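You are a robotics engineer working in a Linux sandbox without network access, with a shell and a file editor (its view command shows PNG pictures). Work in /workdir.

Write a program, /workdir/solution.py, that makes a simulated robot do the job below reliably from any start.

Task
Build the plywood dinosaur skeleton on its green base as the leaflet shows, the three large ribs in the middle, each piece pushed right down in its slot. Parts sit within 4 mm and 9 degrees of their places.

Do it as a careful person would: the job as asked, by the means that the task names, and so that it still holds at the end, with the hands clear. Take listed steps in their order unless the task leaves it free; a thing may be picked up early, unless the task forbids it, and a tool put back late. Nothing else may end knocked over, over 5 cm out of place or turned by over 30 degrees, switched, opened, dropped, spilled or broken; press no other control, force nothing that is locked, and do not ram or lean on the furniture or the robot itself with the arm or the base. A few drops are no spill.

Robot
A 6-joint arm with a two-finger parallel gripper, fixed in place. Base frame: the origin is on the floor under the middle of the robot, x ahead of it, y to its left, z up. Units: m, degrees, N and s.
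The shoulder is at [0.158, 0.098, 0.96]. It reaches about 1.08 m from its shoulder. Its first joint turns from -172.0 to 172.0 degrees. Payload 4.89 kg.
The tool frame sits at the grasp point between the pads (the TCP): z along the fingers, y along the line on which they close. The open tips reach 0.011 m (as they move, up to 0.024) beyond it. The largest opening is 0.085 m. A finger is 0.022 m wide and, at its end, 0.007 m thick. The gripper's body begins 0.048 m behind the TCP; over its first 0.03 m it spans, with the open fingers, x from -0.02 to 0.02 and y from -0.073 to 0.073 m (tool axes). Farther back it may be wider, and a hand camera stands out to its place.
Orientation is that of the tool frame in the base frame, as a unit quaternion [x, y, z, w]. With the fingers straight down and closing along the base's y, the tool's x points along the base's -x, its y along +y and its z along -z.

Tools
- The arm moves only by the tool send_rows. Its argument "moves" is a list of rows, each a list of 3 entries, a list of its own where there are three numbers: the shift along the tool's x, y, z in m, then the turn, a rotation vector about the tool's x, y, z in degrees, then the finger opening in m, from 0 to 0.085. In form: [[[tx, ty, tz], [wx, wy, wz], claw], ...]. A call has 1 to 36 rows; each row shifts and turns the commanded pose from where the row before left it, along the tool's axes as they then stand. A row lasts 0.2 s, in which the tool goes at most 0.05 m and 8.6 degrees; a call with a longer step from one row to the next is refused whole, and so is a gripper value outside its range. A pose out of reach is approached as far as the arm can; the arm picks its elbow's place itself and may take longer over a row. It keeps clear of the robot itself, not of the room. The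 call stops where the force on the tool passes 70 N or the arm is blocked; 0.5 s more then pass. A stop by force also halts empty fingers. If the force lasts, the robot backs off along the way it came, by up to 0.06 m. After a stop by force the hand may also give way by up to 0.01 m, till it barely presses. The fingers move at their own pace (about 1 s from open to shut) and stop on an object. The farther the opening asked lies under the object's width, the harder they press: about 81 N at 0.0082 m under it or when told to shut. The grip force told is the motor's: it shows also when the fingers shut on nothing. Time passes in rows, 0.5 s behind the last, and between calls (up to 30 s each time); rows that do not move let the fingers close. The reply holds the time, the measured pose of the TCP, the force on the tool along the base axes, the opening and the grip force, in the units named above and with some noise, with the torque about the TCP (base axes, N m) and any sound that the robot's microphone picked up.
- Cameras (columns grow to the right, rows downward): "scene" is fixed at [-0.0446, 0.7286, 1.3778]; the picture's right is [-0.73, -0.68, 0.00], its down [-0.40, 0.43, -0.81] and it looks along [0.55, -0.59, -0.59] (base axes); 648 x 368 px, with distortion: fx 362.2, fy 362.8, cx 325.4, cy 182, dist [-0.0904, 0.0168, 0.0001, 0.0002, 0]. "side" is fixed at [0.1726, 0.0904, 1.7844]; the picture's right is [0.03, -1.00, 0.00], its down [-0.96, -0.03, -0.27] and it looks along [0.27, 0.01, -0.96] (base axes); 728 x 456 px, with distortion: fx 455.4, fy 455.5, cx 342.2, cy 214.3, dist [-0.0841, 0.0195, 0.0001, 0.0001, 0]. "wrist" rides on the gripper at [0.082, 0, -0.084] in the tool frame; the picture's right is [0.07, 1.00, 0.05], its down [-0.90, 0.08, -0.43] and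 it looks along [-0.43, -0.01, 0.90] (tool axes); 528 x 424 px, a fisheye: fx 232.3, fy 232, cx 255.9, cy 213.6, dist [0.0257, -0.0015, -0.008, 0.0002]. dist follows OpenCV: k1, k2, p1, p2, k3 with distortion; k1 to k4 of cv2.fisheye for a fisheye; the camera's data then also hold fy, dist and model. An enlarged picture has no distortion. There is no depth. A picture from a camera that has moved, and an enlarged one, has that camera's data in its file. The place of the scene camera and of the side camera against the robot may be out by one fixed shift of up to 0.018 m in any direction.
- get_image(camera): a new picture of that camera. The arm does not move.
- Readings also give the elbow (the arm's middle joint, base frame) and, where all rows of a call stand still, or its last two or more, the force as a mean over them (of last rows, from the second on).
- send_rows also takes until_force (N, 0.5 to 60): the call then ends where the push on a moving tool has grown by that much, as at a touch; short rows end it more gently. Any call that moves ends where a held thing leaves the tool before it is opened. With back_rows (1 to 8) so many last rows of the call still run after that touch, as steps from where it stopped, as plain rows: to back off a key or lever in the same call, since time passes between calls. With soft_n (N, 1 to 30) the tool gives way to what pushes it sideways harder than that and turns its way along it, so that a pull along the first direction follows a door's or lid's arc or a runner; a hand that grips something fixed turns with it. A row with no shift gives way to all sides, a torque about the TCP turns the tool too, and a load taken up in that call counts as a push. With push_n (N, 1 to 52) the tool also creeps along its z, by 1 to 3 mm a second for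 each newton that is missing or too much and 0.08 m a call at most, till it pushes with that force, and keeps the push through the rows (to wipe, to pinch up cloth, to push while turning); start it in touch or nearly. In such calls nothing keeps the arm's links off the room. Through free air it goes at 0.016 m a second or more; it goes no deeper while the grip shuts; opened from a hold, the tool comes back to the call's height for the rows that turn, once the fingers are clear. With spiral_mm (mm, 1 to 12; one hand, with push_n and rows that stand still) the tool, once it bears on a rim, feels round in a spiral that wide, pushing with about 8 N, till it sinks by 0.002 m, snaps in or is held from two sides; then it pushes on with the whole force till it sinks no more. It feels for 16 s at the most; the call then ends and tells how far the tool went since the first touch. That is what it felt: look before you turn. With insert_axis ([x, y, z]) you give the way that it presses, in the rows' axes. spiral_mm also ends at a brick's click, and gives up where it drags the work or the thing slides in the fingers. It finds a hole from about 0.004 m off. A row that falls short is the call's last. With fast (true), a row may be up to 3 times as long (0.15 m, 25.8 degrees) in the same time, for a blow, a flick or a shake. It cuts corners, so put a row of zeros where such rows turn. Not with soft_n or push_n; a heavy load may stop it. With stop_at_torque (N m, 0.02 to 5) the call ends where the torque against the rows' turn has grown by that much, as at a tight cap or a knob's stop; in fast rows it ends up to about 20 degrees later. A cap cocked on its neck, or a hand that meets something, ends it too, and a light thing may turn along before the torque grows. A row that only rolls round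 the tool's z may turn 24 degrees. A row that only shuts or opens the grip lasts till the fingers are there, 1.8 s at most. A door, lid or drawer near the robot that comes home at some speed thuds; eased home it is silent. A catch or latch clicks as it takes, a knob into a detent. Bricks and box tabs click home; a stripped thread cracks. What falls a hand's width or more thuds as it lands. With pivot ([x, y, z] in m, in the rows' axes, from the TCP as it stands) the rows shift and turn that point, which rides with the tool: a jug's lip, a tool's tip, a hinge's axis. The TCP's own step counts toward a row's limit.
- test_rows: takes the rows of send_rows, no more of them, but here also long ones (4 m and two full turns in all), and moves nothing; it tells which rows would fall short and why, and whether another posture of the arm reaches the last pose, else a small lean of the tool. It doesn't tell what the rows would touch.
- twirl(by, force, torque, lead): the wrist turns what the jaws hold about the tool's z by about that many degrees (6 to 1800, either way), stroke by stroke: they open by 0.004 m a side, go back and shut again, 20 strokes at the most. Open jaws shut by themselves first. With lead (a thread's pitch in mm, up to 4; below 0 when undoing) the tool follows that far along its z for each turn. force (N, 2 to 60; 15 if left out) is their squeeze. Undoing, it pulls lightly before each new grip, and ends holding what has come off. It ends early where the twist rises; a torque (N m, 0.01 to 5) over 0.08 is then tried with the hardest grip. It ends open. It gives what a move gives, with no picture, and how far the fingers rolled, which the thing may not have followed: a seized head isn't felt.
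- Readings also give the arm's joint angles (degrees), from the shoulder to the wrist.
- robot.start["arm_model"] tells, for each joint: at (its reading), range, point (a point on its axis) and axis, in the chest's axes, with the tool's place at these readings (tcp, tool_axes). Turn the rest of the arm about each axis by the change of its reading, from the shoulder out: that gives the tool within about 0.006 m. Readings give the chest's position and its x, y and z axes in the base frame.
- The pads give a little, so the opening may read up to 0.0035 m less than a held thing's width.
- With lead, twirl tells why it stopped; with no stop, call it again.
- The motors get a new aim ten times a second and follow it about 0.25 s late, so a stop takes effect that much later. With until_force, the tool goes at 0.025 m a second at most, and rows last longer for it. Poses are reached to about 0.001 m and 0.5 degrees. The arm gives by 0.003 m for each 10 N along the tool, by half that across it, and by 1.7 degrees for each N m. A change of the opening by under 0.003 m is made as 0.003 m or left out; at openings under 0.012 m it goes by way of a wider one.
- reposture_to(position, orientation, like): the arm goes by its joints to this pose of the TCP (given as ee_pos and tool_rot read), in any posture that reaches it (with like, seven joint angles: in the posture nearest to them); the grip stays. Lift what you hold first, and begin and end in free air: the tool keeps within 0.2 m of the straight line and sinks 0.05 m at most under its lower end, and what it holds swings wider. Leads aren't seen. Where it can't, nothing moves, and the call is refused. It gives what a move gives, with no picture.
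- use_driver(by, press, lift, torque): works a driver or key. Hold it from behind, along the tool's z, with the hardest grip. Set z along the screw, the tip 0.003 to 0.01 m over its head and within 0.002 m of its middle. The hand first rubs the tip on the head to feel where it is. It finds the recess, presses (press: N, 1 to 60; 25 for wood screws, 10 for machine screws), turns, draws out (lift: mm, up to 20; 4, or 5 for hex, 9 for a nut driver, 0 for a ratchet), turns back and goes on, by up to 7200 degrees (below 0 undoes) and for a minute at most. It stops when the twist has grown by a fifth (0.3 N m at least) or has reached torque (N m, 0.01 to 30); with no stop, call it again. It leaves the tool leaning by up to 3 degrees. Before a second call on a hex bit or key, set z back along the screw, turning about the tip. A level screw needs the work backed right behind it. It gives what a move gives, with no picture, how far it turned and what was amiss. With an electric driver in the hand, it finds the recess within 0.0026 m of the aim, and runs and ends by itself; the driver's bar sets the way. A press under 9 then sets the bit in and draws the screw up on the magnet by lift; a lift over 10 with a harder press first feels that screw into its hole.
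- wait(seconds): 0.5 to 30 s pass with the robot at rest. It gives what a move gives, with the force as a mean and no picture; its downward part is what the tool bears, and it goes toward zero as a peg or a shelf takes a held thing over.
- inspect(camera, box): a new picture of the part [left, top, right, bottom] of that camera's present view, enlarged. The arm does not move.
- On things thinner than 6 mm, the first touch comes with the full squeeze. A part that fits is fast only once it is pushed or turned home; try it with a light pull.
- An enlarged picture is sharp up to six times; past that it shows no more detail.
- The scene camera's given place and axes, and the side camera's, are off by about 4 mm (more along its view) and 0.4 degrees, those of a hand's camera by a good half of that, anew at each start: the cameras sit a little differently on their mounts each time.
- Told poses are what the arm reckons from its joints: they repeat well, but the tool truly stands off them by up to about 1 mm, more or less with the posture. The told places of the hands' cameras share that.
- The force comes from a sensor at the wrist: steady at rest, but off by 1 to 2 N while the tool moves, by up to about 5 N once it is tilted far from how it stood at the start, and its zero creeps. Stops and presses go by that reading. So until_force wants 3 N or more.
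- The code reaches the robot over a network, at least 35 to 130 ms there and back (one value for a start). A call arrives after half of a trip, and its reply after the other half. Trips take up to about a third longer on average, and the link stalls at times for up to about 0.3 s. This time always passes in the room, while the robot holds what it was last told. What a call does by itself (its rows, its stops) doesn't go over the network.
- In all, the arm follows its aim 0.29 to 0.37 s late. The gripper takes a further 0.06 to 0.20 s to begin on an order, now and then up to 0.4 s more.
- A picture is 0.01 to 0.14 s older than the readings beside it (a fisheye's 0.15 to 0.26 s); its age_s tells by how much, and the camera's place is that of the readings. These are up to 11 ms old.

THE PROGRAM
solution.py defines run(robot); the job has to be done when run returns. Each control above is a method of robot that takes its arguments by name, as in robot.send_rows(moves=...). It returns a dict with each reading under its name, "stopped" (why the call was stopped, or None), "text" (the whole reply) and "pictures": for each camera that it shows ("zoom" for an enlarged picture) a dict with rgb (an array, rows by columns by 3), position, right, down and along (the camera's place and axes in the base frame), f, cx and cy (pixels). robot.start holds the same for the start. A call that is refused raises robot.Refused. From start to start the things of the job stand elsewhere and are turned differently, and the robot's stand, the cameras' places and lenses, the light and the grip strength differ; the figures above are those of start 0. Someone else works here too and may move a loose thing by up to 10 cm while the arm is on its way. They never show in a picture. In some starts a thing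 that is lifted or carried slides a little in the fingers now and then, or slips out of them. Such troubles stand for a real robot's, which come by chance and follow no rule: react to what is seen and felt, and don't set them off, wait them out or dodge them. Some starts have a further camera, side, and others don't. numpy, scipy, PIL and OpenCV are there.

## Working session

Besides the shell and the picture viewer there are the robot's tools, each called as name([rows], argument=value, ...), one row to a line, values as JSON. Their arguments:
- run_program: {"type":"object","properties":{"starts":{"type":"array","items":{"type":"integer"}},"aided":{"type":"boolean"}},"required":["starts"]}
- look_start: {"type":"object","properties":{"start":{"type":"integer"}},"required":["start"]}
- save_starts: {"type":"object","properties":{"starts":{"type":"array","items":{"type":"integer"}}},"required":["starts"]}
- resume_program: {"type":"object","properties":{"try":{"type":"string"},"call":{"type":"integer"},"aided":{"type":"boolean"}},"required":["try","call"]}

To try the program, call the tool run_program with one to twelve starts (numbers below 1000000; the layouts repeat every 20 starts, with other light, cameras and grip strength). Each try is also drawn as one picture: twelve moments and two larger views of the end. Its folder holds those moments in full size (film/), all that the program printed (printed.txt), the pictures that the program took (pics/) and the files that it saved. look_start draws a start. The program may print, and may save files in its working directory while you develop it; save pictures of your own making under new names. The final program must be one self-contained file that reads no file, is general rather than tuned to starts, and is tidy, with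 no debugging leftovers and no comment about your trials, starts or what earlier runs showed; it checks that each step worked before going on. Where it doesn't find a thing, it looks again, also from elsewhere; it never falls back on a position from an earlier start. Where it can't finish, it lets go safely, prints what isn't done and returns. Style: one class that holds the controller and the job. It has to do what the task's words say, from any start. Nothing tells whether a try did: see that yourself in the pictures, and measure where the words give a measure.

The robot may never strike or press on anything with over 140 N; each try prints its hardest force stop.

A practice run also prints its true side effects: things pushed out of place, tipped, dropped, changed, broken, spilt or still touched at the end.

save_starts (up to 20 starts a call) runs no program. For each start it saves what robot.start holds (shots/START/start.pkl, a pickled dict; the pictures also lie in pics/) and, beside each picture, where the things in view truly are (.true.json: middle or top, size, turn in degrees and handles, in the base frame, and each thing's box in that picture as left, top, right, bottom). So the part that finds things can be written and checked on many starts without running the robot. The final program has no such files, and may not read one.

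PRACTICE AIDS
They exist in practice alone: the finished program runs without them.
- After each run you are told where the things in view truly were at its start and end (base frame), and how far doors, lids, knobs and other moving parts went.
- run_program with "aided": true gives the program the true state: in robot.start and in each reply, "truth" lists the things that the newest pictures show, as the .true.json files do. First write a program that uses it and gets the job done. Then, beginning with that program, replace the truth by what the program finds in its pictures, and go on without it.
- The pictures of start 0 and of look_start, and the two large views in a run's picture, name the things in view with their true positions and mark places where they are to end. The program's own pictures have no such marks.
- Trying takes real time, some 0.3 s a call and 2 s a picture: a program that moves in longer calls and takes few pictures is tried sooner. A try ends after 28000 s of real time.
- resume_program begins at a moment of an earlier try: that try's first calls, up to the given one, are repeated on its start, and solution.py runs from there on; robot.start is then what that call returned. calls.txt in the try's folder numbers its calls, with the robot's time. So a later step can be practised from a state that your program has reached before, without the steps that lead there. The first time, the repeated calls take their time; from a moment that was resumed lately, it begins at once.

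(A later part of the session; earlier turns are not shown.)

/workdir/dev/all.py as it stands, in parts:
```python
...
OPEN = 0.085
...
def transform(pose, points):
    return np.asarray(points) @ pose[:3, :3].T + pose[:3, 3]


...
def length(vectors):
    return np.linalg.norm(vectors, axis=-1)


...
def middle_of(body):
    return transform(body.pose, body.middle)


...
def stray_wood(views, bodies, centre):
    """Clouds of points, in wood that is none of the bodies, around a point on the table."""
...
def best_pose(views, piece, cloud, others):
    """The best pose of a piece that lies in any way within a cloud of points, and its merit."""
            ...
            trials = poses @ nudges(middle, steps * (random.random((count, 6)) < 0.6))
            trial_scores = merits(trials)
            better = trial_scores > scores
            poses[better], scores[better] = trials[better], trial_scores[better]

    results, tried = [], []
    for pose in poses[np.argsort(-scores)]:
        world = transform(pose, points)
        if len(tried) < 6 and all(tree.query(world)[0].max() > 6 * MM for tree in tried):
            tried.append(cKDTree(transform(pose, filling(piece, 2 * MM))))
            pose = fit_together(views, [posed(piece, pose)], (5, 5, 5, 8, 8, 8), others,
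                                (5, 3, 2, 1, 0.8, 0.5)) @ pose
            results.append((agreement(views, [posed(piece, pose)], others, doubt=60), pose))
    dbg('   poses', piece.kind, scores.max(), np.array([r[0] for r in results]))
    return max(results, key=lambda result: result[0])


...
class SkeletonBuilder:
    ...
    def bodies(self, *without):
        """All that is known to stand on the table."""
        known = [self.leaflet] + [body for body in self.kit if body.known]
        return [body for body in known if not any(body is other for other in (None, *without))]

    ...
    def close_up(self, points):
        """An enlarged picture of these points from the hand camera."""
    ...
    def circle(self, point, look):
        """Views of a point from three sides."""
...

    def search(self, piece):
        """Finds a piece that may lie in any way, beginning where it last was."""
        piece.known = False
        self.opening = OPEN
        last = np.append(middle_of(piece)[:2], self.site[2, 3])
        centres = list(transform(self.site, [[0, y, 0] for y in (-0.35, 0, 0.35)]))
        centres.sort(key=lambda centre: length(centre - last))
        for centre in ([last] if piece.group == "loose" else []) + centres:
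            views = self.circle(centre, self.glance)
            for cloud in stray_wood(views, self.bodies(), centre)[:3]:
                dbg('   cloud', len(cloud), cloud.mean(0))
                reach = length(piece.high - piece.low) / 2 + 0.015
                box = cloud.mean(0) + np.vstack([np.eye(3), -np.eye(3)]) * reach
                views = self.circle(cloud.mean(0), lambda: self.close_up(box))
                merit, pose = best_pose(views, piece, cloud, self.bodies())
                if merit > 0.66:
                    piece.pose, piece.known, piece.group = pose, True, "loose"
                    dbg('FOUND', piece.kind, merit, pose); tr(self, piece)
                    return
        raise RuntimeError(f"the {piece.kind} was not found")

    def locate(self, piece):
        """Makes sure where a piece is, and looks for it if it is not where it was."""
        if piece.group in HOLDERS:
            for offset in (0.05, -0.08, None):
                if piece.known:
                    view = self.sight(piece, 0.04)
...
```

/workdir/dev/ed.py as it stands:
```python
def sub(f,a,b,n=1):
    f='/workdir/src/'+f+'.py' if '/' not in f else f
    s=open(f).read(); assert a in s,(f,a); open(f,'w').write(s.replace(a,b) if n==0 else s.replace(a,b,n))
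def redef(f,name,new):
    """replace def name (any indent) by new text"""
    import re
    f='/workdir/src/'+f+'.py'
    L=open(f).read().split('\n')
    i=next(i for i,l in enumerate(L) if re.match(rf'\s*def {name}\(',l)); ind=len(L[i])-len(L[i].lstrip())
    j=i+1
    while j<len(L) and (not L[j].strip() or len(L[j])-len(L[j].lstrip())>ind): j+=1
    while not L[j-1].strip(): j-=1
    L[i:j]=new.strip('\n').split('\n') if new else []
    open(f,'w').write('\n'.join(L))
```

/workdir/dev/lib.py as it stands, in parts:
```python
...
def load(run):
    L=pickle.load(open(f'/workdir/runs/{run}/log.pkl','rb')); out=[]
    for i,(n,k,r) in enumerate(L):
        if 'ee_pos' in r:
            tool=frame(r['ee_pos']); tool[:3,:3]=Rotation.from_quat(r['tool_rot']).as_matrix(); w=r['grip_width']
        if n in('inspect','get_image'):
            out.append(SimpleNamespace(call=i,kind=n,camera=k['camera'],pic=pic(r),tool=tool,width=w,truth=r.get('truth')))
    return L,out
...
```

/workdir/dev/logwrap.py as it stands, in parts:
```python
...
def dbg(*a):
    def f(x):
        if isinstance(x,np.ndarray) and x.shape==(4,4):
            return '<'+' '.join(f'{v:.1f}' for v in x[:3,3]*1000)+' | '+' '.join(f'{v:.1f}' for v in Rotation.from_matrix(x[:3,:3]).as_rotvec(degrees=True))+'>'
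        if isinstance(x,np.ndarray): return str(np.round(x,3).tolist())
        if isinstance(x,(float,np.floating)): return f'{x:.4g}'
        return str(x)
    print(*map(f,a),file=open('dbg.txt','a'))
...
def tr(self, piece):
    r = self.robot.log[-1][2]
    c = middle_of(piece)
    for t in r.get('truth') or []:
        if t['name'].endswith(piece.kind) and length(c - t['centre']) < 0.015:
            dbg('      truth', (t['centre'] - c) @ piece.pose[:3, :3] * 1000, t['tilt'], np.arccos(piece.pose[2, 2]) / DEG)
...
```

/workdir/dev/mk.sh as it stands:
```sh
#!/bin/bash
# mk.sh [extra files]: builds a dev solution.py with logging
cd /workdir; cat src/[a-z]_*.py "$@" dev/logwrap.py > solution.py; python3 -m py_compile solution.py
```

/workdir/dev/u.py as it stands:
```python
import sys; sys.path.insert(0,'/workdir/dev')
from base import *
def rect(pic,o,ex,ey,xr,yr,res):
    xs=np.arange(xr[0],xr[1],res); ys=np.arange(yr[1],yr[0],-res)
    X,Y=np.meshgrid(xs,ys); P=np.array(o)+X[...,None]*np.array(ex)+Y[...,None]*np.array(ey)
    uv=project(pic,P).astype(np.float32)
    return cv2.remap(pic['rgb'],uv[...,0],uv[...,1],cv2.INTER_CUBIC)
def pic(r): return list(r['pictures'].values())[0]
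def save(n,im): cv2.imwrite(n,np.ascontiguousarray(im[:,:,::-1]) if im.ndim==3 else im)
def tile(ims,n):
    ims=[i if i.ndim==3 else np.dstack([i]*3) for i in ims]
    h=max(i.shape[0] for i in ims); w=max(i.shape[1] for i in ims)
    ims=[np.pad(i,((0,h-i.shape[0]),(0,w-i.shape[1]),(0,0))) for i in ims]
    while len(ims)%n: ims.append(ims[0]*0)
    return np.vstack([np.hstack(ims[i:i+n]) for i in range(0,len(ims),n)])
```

View /workdir/runs/020_start46/film.png

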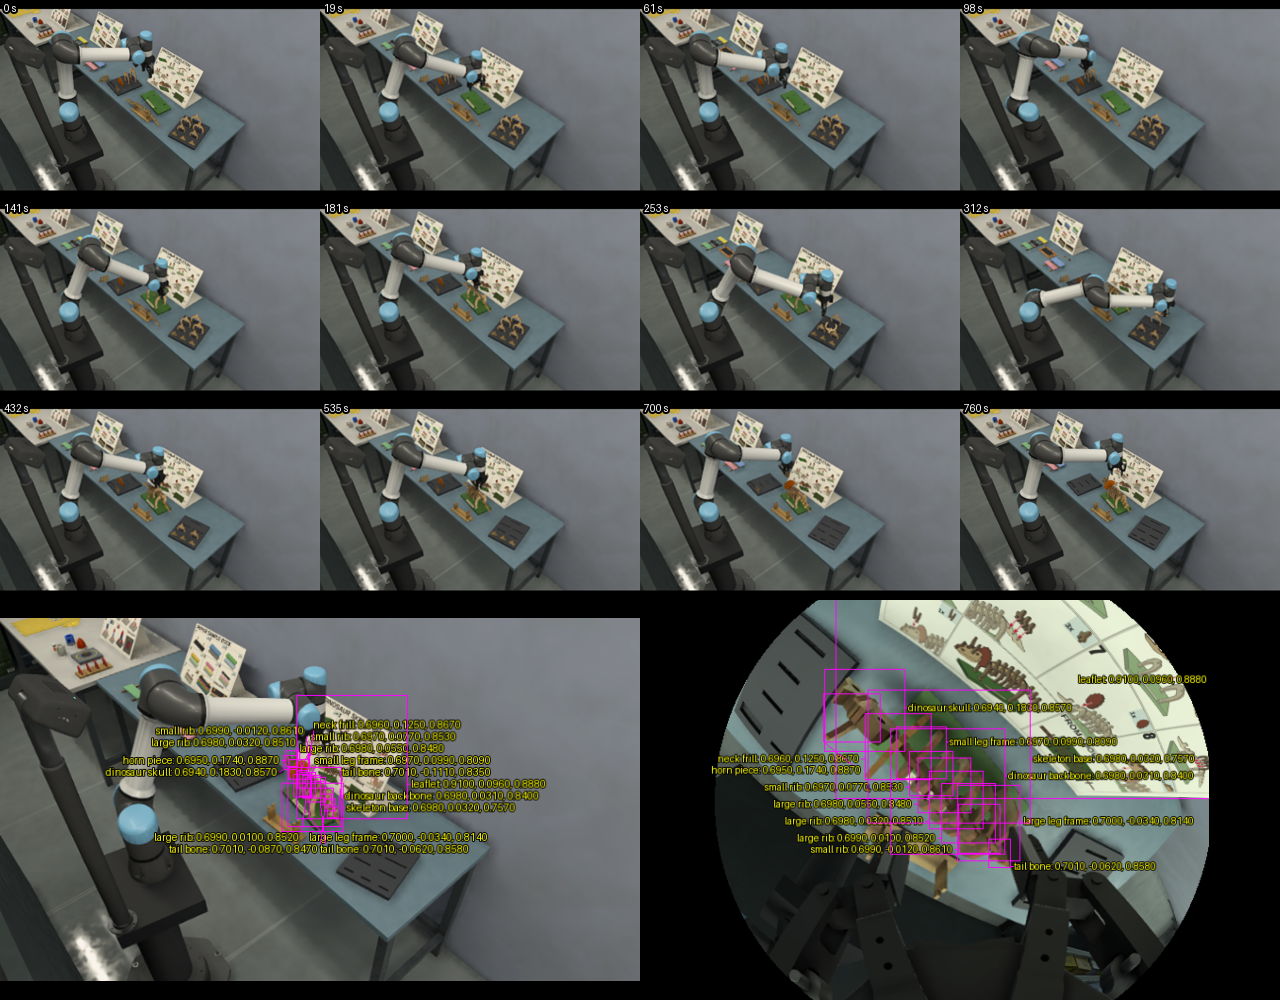

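```bash
cd /workdir && ls runs/020_start46 runs/020_start46/film; ls runs/020_start46/pics | tail -5; tail -3 runs/020_start46/calls.txt | cut -c1-200
```

```text
runs/020_start46:
calls.txt
film
film.png
pics
printed.txt
solution.py

runs/020_start46/film:
00_0s.png
01_19s.png
02_61s.png
03_98s.png
04_141s.png
05_181s.png
06_253s.png
07_312s.png
08_432s.png
09_535s.png
10_700s.png
11_760s.png
502_zoom.png
504_zoom.json
504_zoom.png
506_zoom.json
506_zoom.png
456 757.5 s send_rows
457 757.6 s inspect
458 760.2 s send_rows
```

```bash
cd /workdir && grep -n "cloud\|poses\|FOUND\|STEP\|DROPPED" runs/018_start1/dbg.txt | cut -c1-150 | head -120
```

```text
11:STEP small leg frame 68.8 37
16:DROPPED 8 44
17:   cloud 368 [0.386, 0.396, 0.747]
18:   poses small leg frame 1.885 [0.875, 0.886, 0.879, 0.891, 0.236, 0.233]
19:FOUND small leg frame 0.8906 <426.4 348.7 741.6 | 48.7 -86.3 -85.5>
30:   cloud 835 [0.707, 0.442, 0.746]
31:   poses small leg frame 3.671 [0.971, 0.971]
32:FOUND small leg frame 0.9708 <764.8 452.8 738.6 | -64.3 -76.5 76.4>
47:STEP large leg frame 231.1 145
52:DROPPED 6 152
53:   cloud 1111 [0.369, 0.451, 0.752]
54:   poses large leg frame 2.687 [0.898, 0.902, 0.897, 0.905, 0.904, 0.907]
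55:FOUND large leg frame 0.9071 <395.7 368.5 743.8 | 23.6 -111.2 -107.3>
65:   cloud 1320 [0.726, 0.437, 0.747]
66:   poses large leg frame 3.591 [0.971, 0.971, 0.971, 0.971, 0.971]
67:FOUND large leg frame 0.9715 <666.7 471.8 738.7 | -52.2 90.7 -90.5>
83:STEP backbone 377.4 216
88:DROPPED 9 223
89:   cloud 106 [0.404, 0.466, 0.765]
90:   poses backbone 0.008997 [0.533, 0.312, 0.238, 0.305, 0.209, 0.279]
91:   cloud 342 [0.439, 0.499, 0.854]
92:   poses backbone 0.7916 [0.848, 0.848, 0.848, 0.412, 0.449, 0.399]
93:FOUND backbone 0.8478 <435.5 493.7 797.3 | 2.9 6.7 129.9>
106:STEP large rib 461.6 255
111:DROPPED 6 262
112:   cloud 373 [0.53, 0.403, 0.763]
113:   poses large rib 1.649 [0.954, 0.954, 0.954, 0.954, 0.954, 0.954]
114:FOUND large rib 0.9543 <563.0 367.2 783.5 | -114.5 53.7 84.5>
117:STEP large rib 504.3 274
122:DROPPED 6 281
123:   cloud 560 [0.587, 0.241, 0.764]
124:   poses large rib 3.323 [0.929, 0.929, 0.928]
125:FOUND large rib 0.9291 <582.1 284.1 753.8 | -5.3 125.1 -124.6>
136:   cloud 369 [0.719, 0.441, 0.744]
137:   poses large rib 3.52 [0.967, 0.967, 0.967, 0.967]
138:FOUND large rib 0.9669 <685.4 478.4 739.0 | 86.1 31.5 31.6>
152:STEP large rib 652.7 371
157:DROPPED 9 378
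158:   cloud 578 [0.566, 0.489, 0.766]
159:   poses large rib 1.951 [0.932, 0.932, 0.933, 0.932]
160:FOUND large rib 0.9328 <604.0 500.1 803.1 | 131.1 -62.5 -45.5>
170:   cloud 407 [0.26, 0.512, 0.745]
171:   poses large rib 3.524 [0.965, 0.965, 0.965]
172:FOUND large rib 0.9654 <215.7 538.0 738.9 | -52.3 90.8 -90.5>
197:STEP small rib 844.8 615
202:DROPPED 10 622
203:   cloud 539 [0.551, 0.423, 0.756]
204:   poses small rib 1.807 [0.363, 0.345, 0.362, 0.383, 0.348, 0.289]
205:   cloud 579 [0.54, 0.324, 0.753]
206:   poses small rib 3.303 [0.942, 0.942]
207:FOUND small rib 0.942 <522.0 355.0 738.6 | 73.0 19.7 26.1>
221:STEP small rib 938.6 658
224:   cloud 212 [0.627, 0.188, 0.78]
225:   poses small rib 1.723 [0.941]
226:FOUND small rib 0.9414 <627.0 188.6 741.4 | 0.2 -0.2 114.5>
229:DROPPED 6 677
230:   cloud 271 [0.594, 0.252, 0.786]
231:   poses small rib 2.047 [0.933]
232:FOUND small rib 0.9326 <593.5 252.2 750.8 | 0.1 0.2 -89.1>
245:STEP tail bone 1044 703
250:DROPPED 9 710
251:   cloud 635 [0.554, 0.423, 0.756]
252:   poses tail bone 2.475 [0.458, 0.454, 0.475, 0.298, 0.273]
253:   cloud 188 [0.438, 0.212, 0.745]
254:   poses tail bone 3.69 [0.943, 0.943]
255:FOUND tail bone 0.9429 <421.2 214.1 738.7 | 77.6 53.8 54.1>
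269:STEP tail bone 1141 744
274:DROPPED 6 751
275:   cloud 156 [0.532, 0.362, 0.745]
276:   poses tail bone 2.75 [0.931, 0.931]
277:FOUND tail bone 0.9306 <521.8 377.3 739.0 | -34.9 106.5 -105.9>
288:   cloud 192 [0.715, 0.448, 0.746]
289:   poses tail bone 3.687 [0.94]
290:FOUND tail bone 0.9405 <709.0 464.8 738.8 | -20.6 116.7 -116.3>
304:STEP tail bone 1284 835
309:DROPPED 9 842
310:   cloud 309 [0.548, 0.423, 0.756]
311:   poses tail bone 2.42 [0.529]
312:   cloud 264 [0.627, 0.428, 0.747]
313:   poses tail bone 3.692 [0.94, 0.94, 0.94]
314:FOUND tail bone 0.9402 <652.6 420.8 738.8 | 53.8 -89.8 -89.8>
324:   cloud 201 [0.714, 0.447, 0.747]
325:   poses tail bone 3.691 [0.94, 0.94]
326:FOUND tail bone 0.9405 <708.1 464.1 738.3 | 89.3 15.8 15.8>
342:STEP neck frill 1443 913
347:DROPPED 4 920
348:   cloud 2199 [0.128, 0.624, 0.77]
349:   poses neck frill 3.65 [0.937, 0.937, 0.937, 0.417, 0.329]
350:FOUND neck frill 0.9369 <142.6 651.9 753.4 | 86.8 -28.2 -28.2>
365:STEP skull 1529 952
370:DROPPED 9 959
371:   cloud 281 [0.451, 0.655, 0.803]
372:   poses skull 0.2529 [0.347, 0.367, 0.526, 0.359, 0.317, 0.353]
373:   cloud 405 [0.288, 0.793, 0.764]
374:   poses skull 1.802 [0.189, 0.252, 0.213, 0.394, 0.251, 0.418]
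375:   cloud 32 [0.382, 0.709, 0.767]
376:   poses skull 0 [0.5, 0.288, 0.211, 0.214, 0.335, 0.375]
377:   cloud 134 [0.477, 0.629, 0.81]
378:   poses skull 0.1873 [0.461, 0.581, 0.341, 0.361, 0.349, 0.354]
379:   cloud 115 [0.305, 0.742, 0.764]
380:   poses skull 1.735 [0.466, 0.44, 0.367, 0.949, 0.36, 0.445]
381:FOUND skull 0.9492 <294.3 771.9 779.1 | -150.3 98.1 1.4>
```

```bash
cd /workdir/dev && python3 - <<'EOF'
from ed import *
redef('n_find','search','''
    def search(self, piece):
        """Finds a piece that may lie in any way, beginning where it last was."""
        def on_table(point):
            return np.append(point[:2], self.site[2, 3])

        piece.known = False
        self.opening = OPEN
        last, radius = on_table(middle_of(piece)), length(piece.high - piece.low) / 2 + 0.03
        centres = list(transform(self.site, [[0, y, 0] for y in (-0.35, 0, 0.35)]))
        centres.sort(key=lambda centre: length(centre - last))
        for centre in ([last] if piece.group == "loose" else []) + centres:
            for hint in stray_wood(self.circle(centre, self.glance), self.bodies(), centre)[:4]:
                spot = hint.mean(0)
                box = spot + np.vstack([np.eye(3), -np.eye(3)]) * radius
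                views = self.circle(spot, lambda: self.close_up(box))
                cloud = np.vstack([hint, *stray_wood(views, self.bodies(), on_table(spot))])
                cloud = cloud[length(cloud - spot) < radius]
                dbg('   cloud', len(hint), spot, len(cloud), cloud.mean(0))
                merit, pose = best_pose(views, piece, cloud, self.bodies())
                if merit > 0.68:
                    piece.pose, piece.known, piece.group = pose, True, "loose"
                    dbg('FOUND', piece.kind, merit, pose); tr(self, piece)
                    return
        raise RuntimeError(f"the {piece.kind} was not found")
''')
sub('d_search',"if len(tried) < 6 and all(","if len(tried) < 12 and all(")
sub('d_search',"""doubt=60), pose))
""","""doubt=60), pose))
            if results[-1][0] > 0.9:
                break
""")
EOF
cd .. && dev/mk.sh
```

```text
(no output)
```

run_program(starts=[24,27,28,29,30,31], aided=true)

```text
start 24: the program ran to its end; ended at 702 s after 343 calls; force stops 0; side effects: none; picture: runs/021_start24/film.png
truly, at the start (base frame, m): small leg frame middle [0.384, 0.408, 0.809], turned 105.0 degrees; large leg frame middle [0.444, 0.424, 0.814], turned 105.0 degrees; large rib middle [0.714, -0.209, 0.802], turned 92.0 degrees; large rib middle [0.717, -0.309, 0.802], turned 92.0 degrees; large rib middle [0.777, -0.257, 0.802], turned 92.0 degrees; small rib middle [0.652, -0.211, 0.792], turned 92.0 degrees; small rib middle [0.654, -0.31, 0.792], turned 92.0 degrees; tail bone middle [0.589, -0.194, 0.775], turned 92.0 degrees; tail bone middle [0.591, -0.262, 0.775], turned 92.0 degrees; tail bone middle [0.593, -0.331, 0.775], turned 92.0 degrees; neck frill middle [0.324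, 0.392, 0.794], turned 105.0 degrees; horn piece middle [0.28, 0.314, 0.782], turned 105.0 degrees; dinosaur skull middle [0.604, 0.119, 0.77], turned -75.0 degrees; dinosaur backbone middle [0.383, -0.068, 0.799], turned -78.0 degrees; leaflet middle [0.744, 0.123, 0.882], turned -75.0 degrees; skeleton base middle [0.513, 0.069, 0.754], turned -74.0 degrees
truly, at the end (base frame, m): small leg frame middle [0.495, 0.135, 0.808], turned 16.0 degrees; large leg frame middle [0.533, 0.003, 0.813], turned 16.0 degrees; large rib middle [0.508, 0.091, 0.848], turned 16.0 degrees; large rib middle [0.514, 0.069, 0.851], turned 16.0 degrees; large rib middle [0.52, 0.047, 0.852], turned 16.0 degrees; small rib middle [0.501, 0.113, 0.853], turned 16.0 degrees; small rib middle [0.526, 0.025, 0.862], turned 16.0 degrees; tail bone middle [0.541, -0.024, 0.859], turned 16.0 degrees; tail bone middle [0.548, -0.049, 0.848], turned 16.0 degrees; tail bone middle [0.554, -0.073, 0.835], turned 16.0 degrees; neck frill middle [0.488, 0.161, 0.868], turned 16.0 degrees; horn piece middle [0.474, 0.21, 0.888], turned 16.0 degrees; dinosaur skull middle [0.471, 0.219, 0.857], turned -74.0 degrees; dinosaur backbone middle [0.514, 0.068, 0.84], turned -74.0 degrees; skeleton base middle [0.513, 0.069, 0.754], turned -74.0 degrees; leaflet middle [0.744, 0.123, 0.882], turned -75.0 degrees
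The small leg frame slipped out of the fingers.
The large rib slipped out of the fingers.
The large rib slipped out of the fingers.

start 27: the program ran to its end; ended at 539 s after 271 calls; force stops 0; side effects: none; picture: runs/021_start27/film.png
truly, at the start (base frame, m): small leg frame middle [0.147, 0.708, 0.797], turned 132.0 degrees; large leg frame middle [0.194, 0.75, 0.802], turned 132.0 degrees; large rib middle [0.637, 0.305, 0.79], turned 137.0 degrees; large rib middle [0.711, 0.236, 0.79], turned 137.0 degrees; large rib middle [0.717, 0.316, 0.79], turned 137.0 degrees; small rib middle [0.594, 0.258, 0.78], turned 137.0 degrees; small rib middle [0.668, 0.189, 0.78], turned 137.0 degrees; tail bone middle [0.537, 0.225, 0.762], turned 137.0 degrees; tail bone middle [0.588, 0.178, 0.762], turned 137.0 degrees; tail bone middle [0.639, 0.13, 0.762], turned 137.0 degrees; neck frill middle [0.1, 0.666, 0.781], turned 132.0 degrees; horn piece middle [0.096, 0.575, 0.769], turned 132.0 degrees; dinosaur skull middle [0.303, 0.859, 0.758], turned 165.0 degrees; dinosaur backbone middle [0.312, 0.39, 0.787], turned -35.0 degrees; backbone holder middle [0.311, 0.391, 0.777], turned -35.0 degrees; skeleton base middle [0.419, 0.501, 0.741], turned -39.0 degrees
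truly, at the end (base frame, m): small leg frame middle [0.365, 0.544, 0.796], turned 51.0 degrees; large leg frame middle [0.473, 0.458, 0.801], turned 51.0 degrees; large rib middle [0.401, 0.515, 0.837], turned 51.0 degrees; large rib middle [0.419, 0.501, 0.84], turned 51.0 degrees; large rib middle [0.437, 0.486, 0.841], turned 51.0 degrees; small rib middle [0.383, 0.529, 0.842], turned 51.0 degrees; small rib middle [0.456, 0.472, 0.85], turned 51.0 degrees; tail bone middle [0.497, 0.439, 0.848], turned 51.0 degrees; tail bone middle [0.516, 0.424, 0.836], turned 51.0 degrees; tail bone middle [0.537, 0.408, 0.824], turned 52.0 degrees; neck frill middle [0.343, 0.561, 0.857], turned 52.0 degrees; horn piece middle [0.303, 0.592, 0.878], turned -129.0 degrees; dinosaur skull middle [0.296, 0.599, 0.846], turned -39.0 degrees; dinosaur backbone middle [0.42, 0.5, 0.829], turned -38.0 degrees; skeleton base middle [0.419, 0.501, 0.741], turned -39.0 degrees; leaflet middle [0.541, 0.681, 0.864], turned -46.0 degrees

start 28: the program ran to its end; ended at 564 s after 298 calls; force stops 0; side effects: none; picture: runs/021_start28/film.png
truly, at the start (base frame, m): small leg frame middle [0.381, 0.687, 0.795], turned 114.0 degrees; large leg frame middle [0.437, 0.712, 0.8], turned 114.0 degrees; large rib middle [0.745, 0.096, 0.788], turned 130.0 degrees; large rib middle [0.809, 0.02, 0.788], turned 130.0 degrees; large rib middle [0.824, 0.098, 0.788], turned 130.0 degrees; small rib middle [0.698, 0.056, 0.778], turned 130.0 degrees; small rib middle [0.762, -0.019, 0.778], turned 130.0 degrees; tail bone middle [0.639, 0.03, 0.761], turned 130.0 degrees; tail bone middle [0.683, -0.021, 0.761], turned 130.0 degrees; tail bone middle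 [0.727, -0.073, 0.761], turned 130.0 degrees; neck frill middle [0.325, 0.662, 0.78], turned 114.0 degrees; horn piece middle [0.295, 0.579, 0.768], turned 114.0 degrees; dinosaur skull middle [0.515, 0.566, 0.757], turned -85.0 degrees; dinosaur backbone middle [0.399, 0.323, 0.785], turned -47.0 degrees; skeleton base middle [0.558, 0.343, 0.741], turned -41.0 degrees; backbone holder middle [0.398, 0.324, 0.775], turned -47.0 degrees
truly, at the end (base frame, m): small leg frame middle [0.508, 0.388, 0.794], turned 49.0 degrees; large leg frame middle [0.609, 0.299, 0.799], turned 49.0 degrees; large rib middle [0.542, 0.358, 0.833], turned 48.0 degrees; large rib middle [0.558, 0.343, 0.837], turned 48.0 degrees; large rib middle [0.575, 0.328, 0.838], turned 48.0 degrees; small rib middle [0.525, 0.373, 0.839], turned 48.0 degrees; small rib middle [0.592, 0.314, 0.847], turned 48.0 degrees; tail bone middle [0.63, 0.28, 0.844], turned 48.0 degrees; tail bone middle [0.649, 0.263, 0.833], turned 48.0 degrees; tail bone middle [0.667, 0.247, 0.821], turned 48.0 degrees; neck frill middle [0.488, 0.406, 0.853], turned 48.0 degrees; horn piece middle [0.451, 0.439, 0.873], turned 49.0 degrees; dinosaur skull middle [0.444, 0.445, 0.843], turned -41.0 degrees; dinosaur backbone middle [0.559, 0.343, 0.826], turned -42.0 degrees; skeleton base middle [0.559, 0.343, 0.741], turned -41.0 degrees; leaflet middle [0.769, 0.48, 0.873], turned -56.0 degrees

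start 29: the program ran to its end; ended at 571 s after 272 calls; force stops 0; side effects: none; picture: runs/021_start29/film.png
truly, at the start (base frame, m): small leg frame middle [0.294, 0.597, 0.806], turned 118.0 degrees; large leg frame middle [0.348, 0.626, 0.811], turned 118.0 degrees; large rib middle [0.651, 0.073, 0.8], turned 154.0 degrees; large rib middle [0.739, 0.03, 0.8], turned 154.0 degrees; large rib middle [0.722, 0.107, 0.8], turned 154.0 degrees; small rib middle [0.625, 0.018, 0.789], turned 154.0 degrees; small rib middle [0.713, -0.025, 0.789], turned 154.0 degrees; tail bone middle [0.582, -0.029, 0.773], turned 154.0 degrees; tail bone middle [0.642, -0.059, 0.773], turned 154.0 degrees; tail bone middle [0.703, -0.088, 0.773], turned 154.0 degrees; neck frill middle [0.24, 0.568, 0.791], turned 118.0 degrees; horn piece middle [0.216, 0.483, 0.779], turned 118.0 degrees; dinosaur skull middle [0.096, 0.677, 0.768], turned -120.0 degrees; dinosaur backbone middle [0.33, 0.257, 0.796], turned -48.0 degrees; leg holder middle [0.267, 0.582, 0.752], turned -62.0 degrees; backbone holder middle [0.329, 0.257, 0.786], turned -48.0 degrees
truly, at the end (base frame, m): small leg frame middle [0.439, 0.381, 0.805], turned 41.0 degrees; large leg frame middle [0.527, 0.28, 0.81], turned 41.0 degrees; large rib middle [0.468, 0.348, 0.844], turned 41.0 degrees; large rib middle [0.483, 0.331, 0.847], turned 41.0 degrees; large rib middle [0.498, 0.314, 0.848], turned 41.0 degrees; small rib middle [0.454, 0.365, 0.849], turned 41.0 degrees; small rib middle [0.513, 0.297, 0.858], turned 41.0 degrees; tail bone middle [0.546, 0.258, 0.855], turned 41.0 degrees; tail bone middle [0.562, 0.24, 0.844], turned 41.0 degrees; tail bone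 middle [0.578, 0.221, 0.832], turned 41.0 degrees; neck frill middle [0.422, 0.402, 0.864], turned 42.0 degrees; horn piece middle [0.389, 0.439, 0.884], turned 41.0 degrees; dinosaur skull middle [0.383, 0.446, 0.853], turned -49.0 degrees; dinosaur backbone middle [0.484, 0.33, 0.837], turned -49.0 degrees; skeleton base middle [0.483, 0.33, 0.752], turned -49.0 degrees; leaflet middle [0.668, 0.474, 0.867], turned -52.0 degrees

start 30: the program ran to its end; ended at 553 s after 273 calls; force stops 0; side effects: none; picture: runs/021_start30/film.png
truly, at the start (base frame, m): small leg frame middle [0.105, 0.695, 0.803], turned 155.0 degrees; large leg frame middle [0.129, 0.746, 0.808], turned 155.0 degrees; large rib middle [0.584, 0.36, 0.798], turned 140.0 degrees; large rib middle [0.653, 0.302, 0.798], turned 140.0 degrees; large rib middle [0.655, 0.374, 0.798], turned 140.0 degrees; small rib middle [0.548, 0.317, 0.788], turned 140.0 degrees; small rib middle [0.617, 0.259, 0.788], turned 140.0 degrees; tail bone middle [0.499, 0.285, 0.773], turned 140.0 degrees; tail bone middle [0.546, 0.245, 0.773], turned 140.0 degrees; tail bone middle [0.593, 0.205, 0.773], turned 140.0 degrees; neck frill middle [0.081, 0.644, 0.79], turned 155.0 degrees; horn piece middle [0.109, 0.568, 0.779], turned 155.0 degrees; dinosaur skull middle [0.264, 0.821, 0.769], turned -150.0 degrees; dinosaur backbone middle [0.283, 0.388, 0.794], turned -34.0 degrees; backbone holder middle [0.282, 0.388, 0.785], turned -34.0 degrees; skeleton base middle [0.369, 0.516, 0.754], turned -60.0 degrees
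truly, at the end (base frame, m): small leg frame middle [0.337, 0.569, 0.802], turned 30.0 degrees; large leg frame middle [0.401, 0.463, 0.807], turned 31.0 degrees; large rib middle [0.358, 0.534, 0.839], turned -149.0 degrees; large rib middle [0.369, 0.516, 0.842], turned -149.0 degrees; large rib middle [0.38, 0.499, 0.843], turned -149.0 degrees; small rib middle [0.348, 0.552, 0.844], turned -149.0 degrees; small rib middle [0.39, 0.481, 0.851], turned -149.0 degrees; tail bone middle [0.414, 0.441, 0.849], turned -149.0 degrees; tail bone middle [0.426, 0.421, 0.838], turned -149.0 degrees; tail bone middle [0.437, 0.402, 0.827], turned -149.0 degrees; neck frill middle [0.325, 0.59, 0.857], turned 31.0 degrees; horn piece middle [0.301, 0.629, 0.875], turned -149.0 degrees; dinosaur skull middle [0.297, 0.637, 0.847], turned -59.0 degrees; dinosaur backbone middle [0.369, 0.515, 0.832], turned -59.0 degrees; skeleton base middle [0.369, 0.516, 0.754], turned -60.0 degrees; leaflet middle [0.525, 0.688, 0.884], turned -40.0 degrees

start 31: the program ran to its end; ended at 662 s after 318 calls; force stops 0; side effects: none; picture: runs/021_start31/film.png
truly, at the start (base frame, m): small leg frame middle [0.482, 0.555, 0.79], turned 117.0 degrees; large leg frame middle [0.532, 0.579, 0.795], turned 117.0 degrees; large rib middle [0.68, -0.091, 0.784], turned 90.0 degrees; large rib middle [0.679, -0.18, 0.784], turned 90.0 degrees; large rib middle [0.735, -0.136, 0.784], turned 90.0 degrees; small rib middle [0.624, -0.091, 0.775], turned 90.0 degrees; small rib middle [0.624, -0.18, 0.775], turned 90.0 degrees; tail bone middle [0.568, -0.074, 0.76], turned 90.0 degrees; tail bone middle [0.568, -0.135, 0.76], turned 90.0 degrees; tail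 bone middle [0.568, -0.196, 0.76], turned 90.0 degrees; neck frill middle [0.432, 0.53, 0.776], turned 117.0 degrees; horn piece middle [0.408, 0.453, 0.766], turned 117.0 degrees; dinosaur skull middle [0.285, 0.416, 0.756], turned -37.0 degrees; dinosaur backbone middle [0.393, 0.113, 0.781], turned -68.0 degrees; rib holder middle [0.652, -0.136, 0.741], turned -90.0 degrees; leaflet middle [0.735, 0.232, 0.862], turned -66.0 degrees
truly, at the end (base frame, m): small leg frame middle [0.506, 0.234, 0.789], turned 9.0 degrees; large leg frame middle [0.524, 0.113, 0.794], turned 9.0 degrees; large rib middle [0.512, 0.194, 0.825], turned -172.0 degrees; large rib middle [0.515, 0.173, 0.828], turned 8.0 degrees; large rib middle [0.518, 0.153, 0.829], turned 8.0 degrees; small rib middle [0.509, 0.214, 0.83], turned -172.0 degrees; small rib middle [0.521, 0.133, 0.837], turned 8.0 degrees; tail bone middle [0.528, 0.087, 0.835], turned 8.0 degrees; tail bone middle [0.531, 0.065, 0.825], turned 8.0 degrees; tail bone middle [0.534, 0.043, 0.814], turned 8.0 degrees; neck frill middle [0.503, 0.258, 0.843], turned 8.0 degrees; horn piece middle [0.494, 0.321, 0.837], turned -176.0 degrees; dinosaur skull middle [0.495, 0.311, 0.833], turned -82.0 degrees; dinosaur backbone middle [0.515, 0.172, 0.818], turned -82.0 degrees; rib holder middle [0.652, -0.136, 0.741], turned -90.0 degrees; leaflet middle [0.735, 0.232, 0.862], turned -66.0 degrees
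Stopped: the horn piece was not found. Not put in: horn piece.
```

```bash
cd /workdir && python3 dev/rep.py 021 | cut -c1-170
```

```text
== 021_start24 steps 14 The small leg frame slipped out of the fingers.
The large rib slipped out of the fingers.
The large rib slipped out of the fingers.
   1: SHORT stopped in row 7: the held thing left the tool; the commanded pose is now the measured one ['heard: thud'] <493.8 135.0 1004.2 | -24.9 178.1 0.0> <418.0 323.8
   1: SLIPPED small leg frame 44 <418.0 323.8 1004.2 | 113.6 -139.7 -0.2>
   1: cloud 1023 [0.391, 0.376, 0.82] 1502 [0.392, 0.378, 0.82]
   1: poses small leg frame 1.316 [0.951]
   1: FOUND small leg frame 0.9513 <394.0 380.3 762.7 | -0.2 -0.1 94.7>
   4: SHORT stopped in row 5: the held thing left the tool; the commanded pose is now the measured one [] <507.0 90.6 1006.5 | 108.1 143.8 -0.2> <694.6 -180.4 1007.1 | 10
   4: SLIPPED large rib 109 <694.6 -180.4 1007.1 | 10.1 179.7 -0.4>
   4: cloud 762 [0.683, -0.218, 0.799] 1330 [0.682, -0.218, 0.799]
   4: poses large rib 1.703 [0.902]
   4: FOUND large rib 0.902 <715.7 -214.0 760.5 | 32.1 -31.3 -84.3>
   4: plan seat w6 at[18 69] l41/0 f3.8 c7
   4: shut 0.0061 0.006219 [1.3, -1.2, 1.0] <0.2 -0.0 0.4 | -0.2 0.2 0.1> lean 40.69 twist 128.5 -128.3
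   6: SHORT stopped in row 4: the held thing left the tool; the commanded pose is now the measured one [] <520.0 47.3 1028.0 | 108.2 143.9 -0.0> <778.0 -256.4 1015.2 | 2.
   6: SLIPPED large rib 160 <778.0 -256.4 1015.2 | 2.7 -180.0 0.2>
   6: cloud 474 [0.778, -0.257, 0.809] 653 [0.778, -0.255, 0.808]
   6: poses large rib 0.9564 [0.938]
   6: FOUND large rib 0.9379 <777.4 -257.7 752.5 | -0.3 0.3 -88.3>
   13: plan up w71 at[-10  39] l19/19 f3.3 c8
   13: shut 0.0733 0.07108 [-1.5, -0.1, -0.3] <0.0 0.7 0.4 | -0.1 -0.1 0.1> lean 18.92 twist 18.25 -18.1
== 021_start27 steps 14 
   1: slid <-0.7 -0.1 6.0 | 0.1 0.4 -0.0>
   12: slid <0.0 -0.3 6.9 | 0.0 -0.1 -0.0>
== 021_start28 steps 14 
   13: in (0, 0) <0.4 -0.4 -13.6 | 0.0 0.4 0.2> [-1.9, 2.0, 1.7]
   13: in (0, 0) <1.3 0.0 -13.2 | -0.0 0.0 -0.5> [-2.4, 1.4, 2.0]
   13: in (0, 1.2) <1.7 -0.8 -12.1 | -0.1 0.2 0.0> [-1.6, 1.8, 3.0]
   13: in (0, -1.2) <0.0 1.3 -17.5 | -0.1 -0.3 -0.1> [0.3, 1.2, 0.3]
== 021_start29 steps 14 
   6: slid <0.1 0.0 4.2 | -0.0 -0.1 -0.2>
== 021_start30 steps 14 
   2: truth [2.107, 0.768, -1.036] 0 0.1472
== 021_start31 steps 14 Stopped: the horn piece was not found. Not put in: horn piece.
   5: slid <0.2 -0.1 6.8 | 0.1 0.0 -0.1>
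   5: in (0, 0) <0.1 0.6 -3.2 | 0.2 -0.3 0.1> [-0.4, -0.4, 0.7]
   6: slid <0.1 0.1 2.2 | 0.0 0.0 -0.0>
   14: fit horn piece 1 0.25 <-3.2 0.5 -3.8 | 1.2 4.2 0.1>
   14: cloud 27 [0.535, 0.262, 0.831] 244 [0.527, 0.249, 0.832]
   14: poses horn piece 0.5728 [0.555, 0.412, 0.496, 0.516, 0.509, 0.47, 0.293, 0.351, 0.504, 0.308, 0.429, 0.355]
   14: cloud 124 [0.484, 0.109, 0.812] 398 [0.494, 0.112, 0.802]
   14: poses horn piece 0.7503 [0.564, 0.421, 0.543, 0.379, 0.506, 0.587, 0.546, 0.34, 0.364, 0.453, 0.394, 0.386]
   14: cloud 30 [0.532, 0.232, 0.761] 162 [0.524, 0.229, 0.776]
   14: poses horn piece 0.6585 [0.384, 0.333, 0.421, 0.351, 0.371, 0.242, 0.304, 0.374, 0.304, 0.374, 0.328]
   14: cloud 42 [0.535, 0.124, 0.775] 482 [0.535, 0.118, 0.791]
   14: poses horn piece 0.9811 [0.251, 0.222, 0.311, 0.224, 0.358, 0.293, 0.29, 0.342, 0.28, 0.331, 0.298, 0.363]
   14: cloud 74 [0.644, 0.251, 0.802] 77 [0.645, 0.251, 0.804]
   14: poses horn piece 0.7969 [0.444, 0.581, 0.503, 0.377, 0.444, 0.287, 0.559, 0.542, 0.38, 0.442, 0.477, 0.405]
```

```bash
cd /workdir && grep -A34 "STEP skull" runs/021_start31/dbg.txt | cut -c1-150; echo; grep -A34 "STEP skull" runs/021_start28/dbg.txt | cut -c1-150; cd dev; cat > t20.py <<'EOF'
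# t20.py run c0 c1 [cols] : tile the pictures taken between two calls
from lib import *
run,c0,c1=sys.argv[1],int(sys.argv[2]),int(sys.argv[3]); L,out=load(run)
ims=[]
for o in out:
    if c0<=o.call<=c1:
        im=np.array(o.pic['rgb'],np.uint8); s=420/max(im.shape[:2]); im=cv2.resize(im,None,fx=s,fy=s,interpolation=cv2.INTER_AREA); cv2.putText(im,str(o.call),(5,20),0,0.6,(255,255,0),2); ims.append(im)
save('a.png',tile(ims,int(sys.argv[4]) if len(sys.argv)>4 else 3))
EOF
grep -n "def save" -A3 u.py
```

```text
STEP skull 464 232
   fit skull 1 0.9627 <0.1 -0.1 0.0 | 0.0 -0.0 -0.2>
   fit skull 1 0.9627 <0.1 0.1 0.1 | 0.1 -0.1 0.0>
      truth [-0.405, 0.565, 0.051] 0 0.155
  shut 0.0173 0.01713 [0.1, -1.1, -0.4] <0.1 -0.2 -0.6 | -0.2 -0.1 -0.0> lean 0.155 twist 100.1 -100.3
   slid <-0.2 -0.1 -0.2 | 0.0 0.2 -0.0>
      truth [-0.231, 0.687, -1.04] 0 0.1316
   fit base 13 0.9657 <0.2 -0.4 0.1 | 0.0 -0.0 -0.4>
   slid <-0.0 -0.2 -0.1 | 0.0 0.2 -0.0>
      truth [-0.488, 0.573, -0.529] 0 0.2365
   fit base 13 0.9715 <-0.0 -0.0 -0.0 | 0.0 0.0 -0.0>
   miss [0.07, -0.097, -0.0]
  in (0, 0) <-0.1 -0.4 0.6 | 0.2 -0.0 0.1> [-0.1, -0.9, 2.5]
   fit skull 1 0.9682 <0.8 -0.1 -0.2 | -0.0 -0.0 -0.0>
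      truth [-0.453, 0.627, -0.819] 0 0.04796
STEP horn piece 495.3 248
   fit leg holder 2 0.9788 <0.3 0.5 0.0 | 0.0 -0.0 -0.2>
   fit horn piece 1 0.9583 <-0.0 -0.2 0.0 | -0.2 0.1 0.1>
      truth [-0.531, -0.774, -0.227] 0 0.2409
  shut 0.0444 0.04445 [0.3, 0.3, 0.2] <-0.1 -0.2 0.3 | -0.1 0.1 0.2> lean 0.2409 twist -12.43 12.6
   slid <-0.0 0.3 -1.7 | 0.7 -2.8 -0.2>
      truth [0.817, -0.56, 1.851] 9 2.979
   fit base 14 0.9656 <0.3 -0.1 -0.0 | 0.0 0.0 -0.1>
   slid <-0.0 0.3 -0.7 | 1.1 -0.2 0.2>
      truth [0.724, -1.201, 1.38] 8 1.272
   fit base 14 0.9613 <-0.1 0.0 -0.1 | 0.0 0.0 0.1>
   miss [0.131, -0.104, -0.0]
  in (0, 0) <-0.1 -0.1 0.2 | 0.2 0.0 0.2> [-0.6, 2.3, 4.8]
   fit horn piece 1 0.25 <-3.2 0.5 -3.8 | 1.2 4.2 0.1>
   cloud 27 [0.535, 0.262, 0.831] 244 [0.527, 0.249, 0.832]
   poses horn piece 0.5728 [0.555, 0.412, 0.496, 0.516, 0.509, 0.47, 0.293, 0.351, 0.504, 0.308, 0.429, 0.355]
   cloud 124 [0.484, 0.109, 0.812] 398 [0.494, 0.112, 0.802]
   poses horn piece 0.7503 [0.564, 0.421, 0.543, 0.379, 0.506, 0.587, 0.546, 0.34, 0.364, 0.453, 0.394, 0.386]
   cloud 30 [0.532, 0.232, 0.761] 162 [0.524, 0.229, 0.776]
   poses horn piece 0.6585 [0.384, 0.333, 0.421, 0.351, 0.371, 0.242, 0.304, 0.374, 0.304, 0.374, 0.328]

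STEP skull 462.7 240
   fit skull 1 0.9643 <0.1 0.0 0.0 | -0.0 -0.0 -0.5>
   fit skull 1 0.9643 <0.2 0.0 0.1 | -0.1 -0.4 0.1>
      truth [0.524, 0.302, -0.188] 0 0.3929
  shut 0.0188 0.01889 [0.4, 0.9, -0.2] <0.0 0.5 0.1 | 0.1 -0.0 0.1> lean 0.3929 twist -123.7 123.8
   slid <0.1 -0.5 -0.6 | -0.0 -0.4 -0.1>
      truth [-0.25, -1.218, -0.046] 0 0.2595
   fit base 13 0.8723 <0.8 -0.6 -0.0 | -0.0 0.0 -0.5>
   slid <-0.1 -0.1 -0.1 | -0.0 0.0 -0.0>
      truth [-0.929, -1.24, -0.426] 0 0.2319
   fit base 13 0.9598 <-0.2 0.4 -0.0 | -0.0 0.0 0.1>
   miss [-0.274, -0.431, -0.0]
  in (0, 0) <0.4 -0.4 -13.6 | 0.0 0.4 0.2> [-1.9, 2.0, 1.7]
   slid <-0.0 -0.1 0.0 | -0.0 0.0 -0.0>
      truth [-0.523, -1.479, -0.489] 0 0.1466
   fit base 13 0.9101 <0.1 0.0 -0.0 | -0.0 0.0 -0.0>
   miss [-0.604, 0.372, 0.0]
   miss [0.196, -0.228, 0.0]
  in (0, 0) <1.3 0.0 -13.2 | -0.0 0.0 -0.5> [-2.4, 1.4, 2.0]
   slid <0.2 0.1 -0.3 | 0.0 0.1 -0.0>
      truth [-0.126, -1.007, -0.98] 0 0.4024
   fit base 13 0.8994 <-0.1 -0.2 -0.0 | -0.0 0.0 -0.0>
   miss [-0.573, 0.937, 0.0]
   miss [-0.268, -0.519, 0.0]
  in (0, 1.2) <1.7 -0.8 -12.1 | -0.1 0.2 0.0> [-1.6, 1.8, 3.0]
   slid <-0.0 0.3 0.3 | 0.0 -0.0 -0.0>
      truth [0.124, -1.234, -0.115] 0 0.4602
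   fit base 13 0.8807 <-0.0 -0.0 -0.0 | -0.0 0.0 -0.1>
   miss [-0.556, 0.983, 0.0]
   miss [-0.183, -0.688, 0.0]
   miss [0.244, 0.383, 0.0]
  in (0, -1.2) <0.0 1.3 -17.5 | -0.1 -0.3 -0.1> [0.3, 1.2, 0.3]
   slid <-0.1 -0.2 0.0 | -0.0 0.1 -0.0>
      truth [-0.856, -1.161, -0.575] 0 0.2199
   fit base 13 0.9655 <-0.0 0.1 -0.0 | -0.0 0.0 0.1>
9:def save(n,im): cv2.imwrite(n,np.ascontiguousarray(im[:,:,::-1]) if im.ndim==3 else im)
10-def tile(ims,n):
11-    ims=[i if i.ndim==3 else np.dstack([i]*3) for i in ims]
12-    h=max(i.shape[0] for i in ims); w=max(i.shape[1] for i in ims)
```

```bash
cd /workdir/dev && python3 t20.py 021_start31 246 266 && grep -A62 "STEP skull" ../runs/021_start28/dbg.txt | tail -28 | cut -c1-150
```

```text
   miss [0.321, -0.366, -0.0]
  in (1.5, 0) <1.9 -0.3 1.1 | -0.2 0.1 0.1> [0.3, 0.9, 2.4]
   fit skull 1 0.9709 <0.5 -0.2 0.4 | -0.0 -0.1 0.2>
      truth [0.747, -0.734, -0.401] 0 0.09258
STEP horn piece 519.5 276
   fit leg holder 2 0.9665 <0.9 -0.1 0.0 | 0.0 -0.0 -0.1>
   fit horn piece 1 0.9603 <-0.2 -0.2 0.0 | -0.2 0.3 0.1>
      truth [-0.504, 0.241, -0.631] 0 0.3251
  shut 0.0489 0.04901 [0.2, 0.4, -0.7] <0.0 -0.2 0.3 | 0.0 0.0 0.2> lean 0.3251 twist -31.09 31.2
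   slid <0.2 -0.4 0.7 | -0.0 0.0 0.1>
      truth [-0.814, -0.304, 0.492] 1 0.3297
   fit base 14 0.9703 <-0.1 -0.3 0.0 | -0.0 0.0 0.0>
   slid <0.8 -0.2 -0.4 | 0.0 -0.0 -0.0>
      truth [-1.389, 0.76, -0.158] 0 0.146
   fit base 14 0.975 <0.1 0.1 -0.0 | -0.0 0.0 0.0>
   miss [-0.335, -0.431, 0.0]
  in (0, 0) <0.2 0.0 1.7 | -0.1 -0.0 0.0> [0.6, 0.5, -0.1]
   fit horn piece 1 0.932 <-0.9 -1.0 0.4 | -0.3 0.3 -0.1>
      truth [-0.815, 0.468, -0.942] 0 0.436
   fit base 15 0.9568 <-0.2 -0.1 0.0 | 0.0 0.0 -0.3>
   fit large rib 1 0.9333 <-0.1 -0.0 -0.4 | 0.0 0.1 0.4>
   fit large rib 1 0.9435 <0.1 -0.0 -0.2 | 0.0 0.0 0.3>
   fit large rib 1 0.9457 <-0.1 0.3 -0.2 | 0.3 0.1 0.6>
   fit small rib 1 0.9123 <-0.1 -0.3 0.1 | -0.2 0.1 0.6>
   fit small rib 1 0.907 <-0.1 0.2 0.4 | 0.3 -0.2 0.2>
   fit tail bone 1 0.875 <-0.1 -0.0 0.0 | 0.1 -0.2 -0.0>
   fit tail bone 1 0.8684 <0.0 0.2 0.4 | 0.1 -0.1 -0.1>
   fit tail bone 1 0.8913 <-0.0 0.4 0.6 | 0.3 0.0 -0.1>
```

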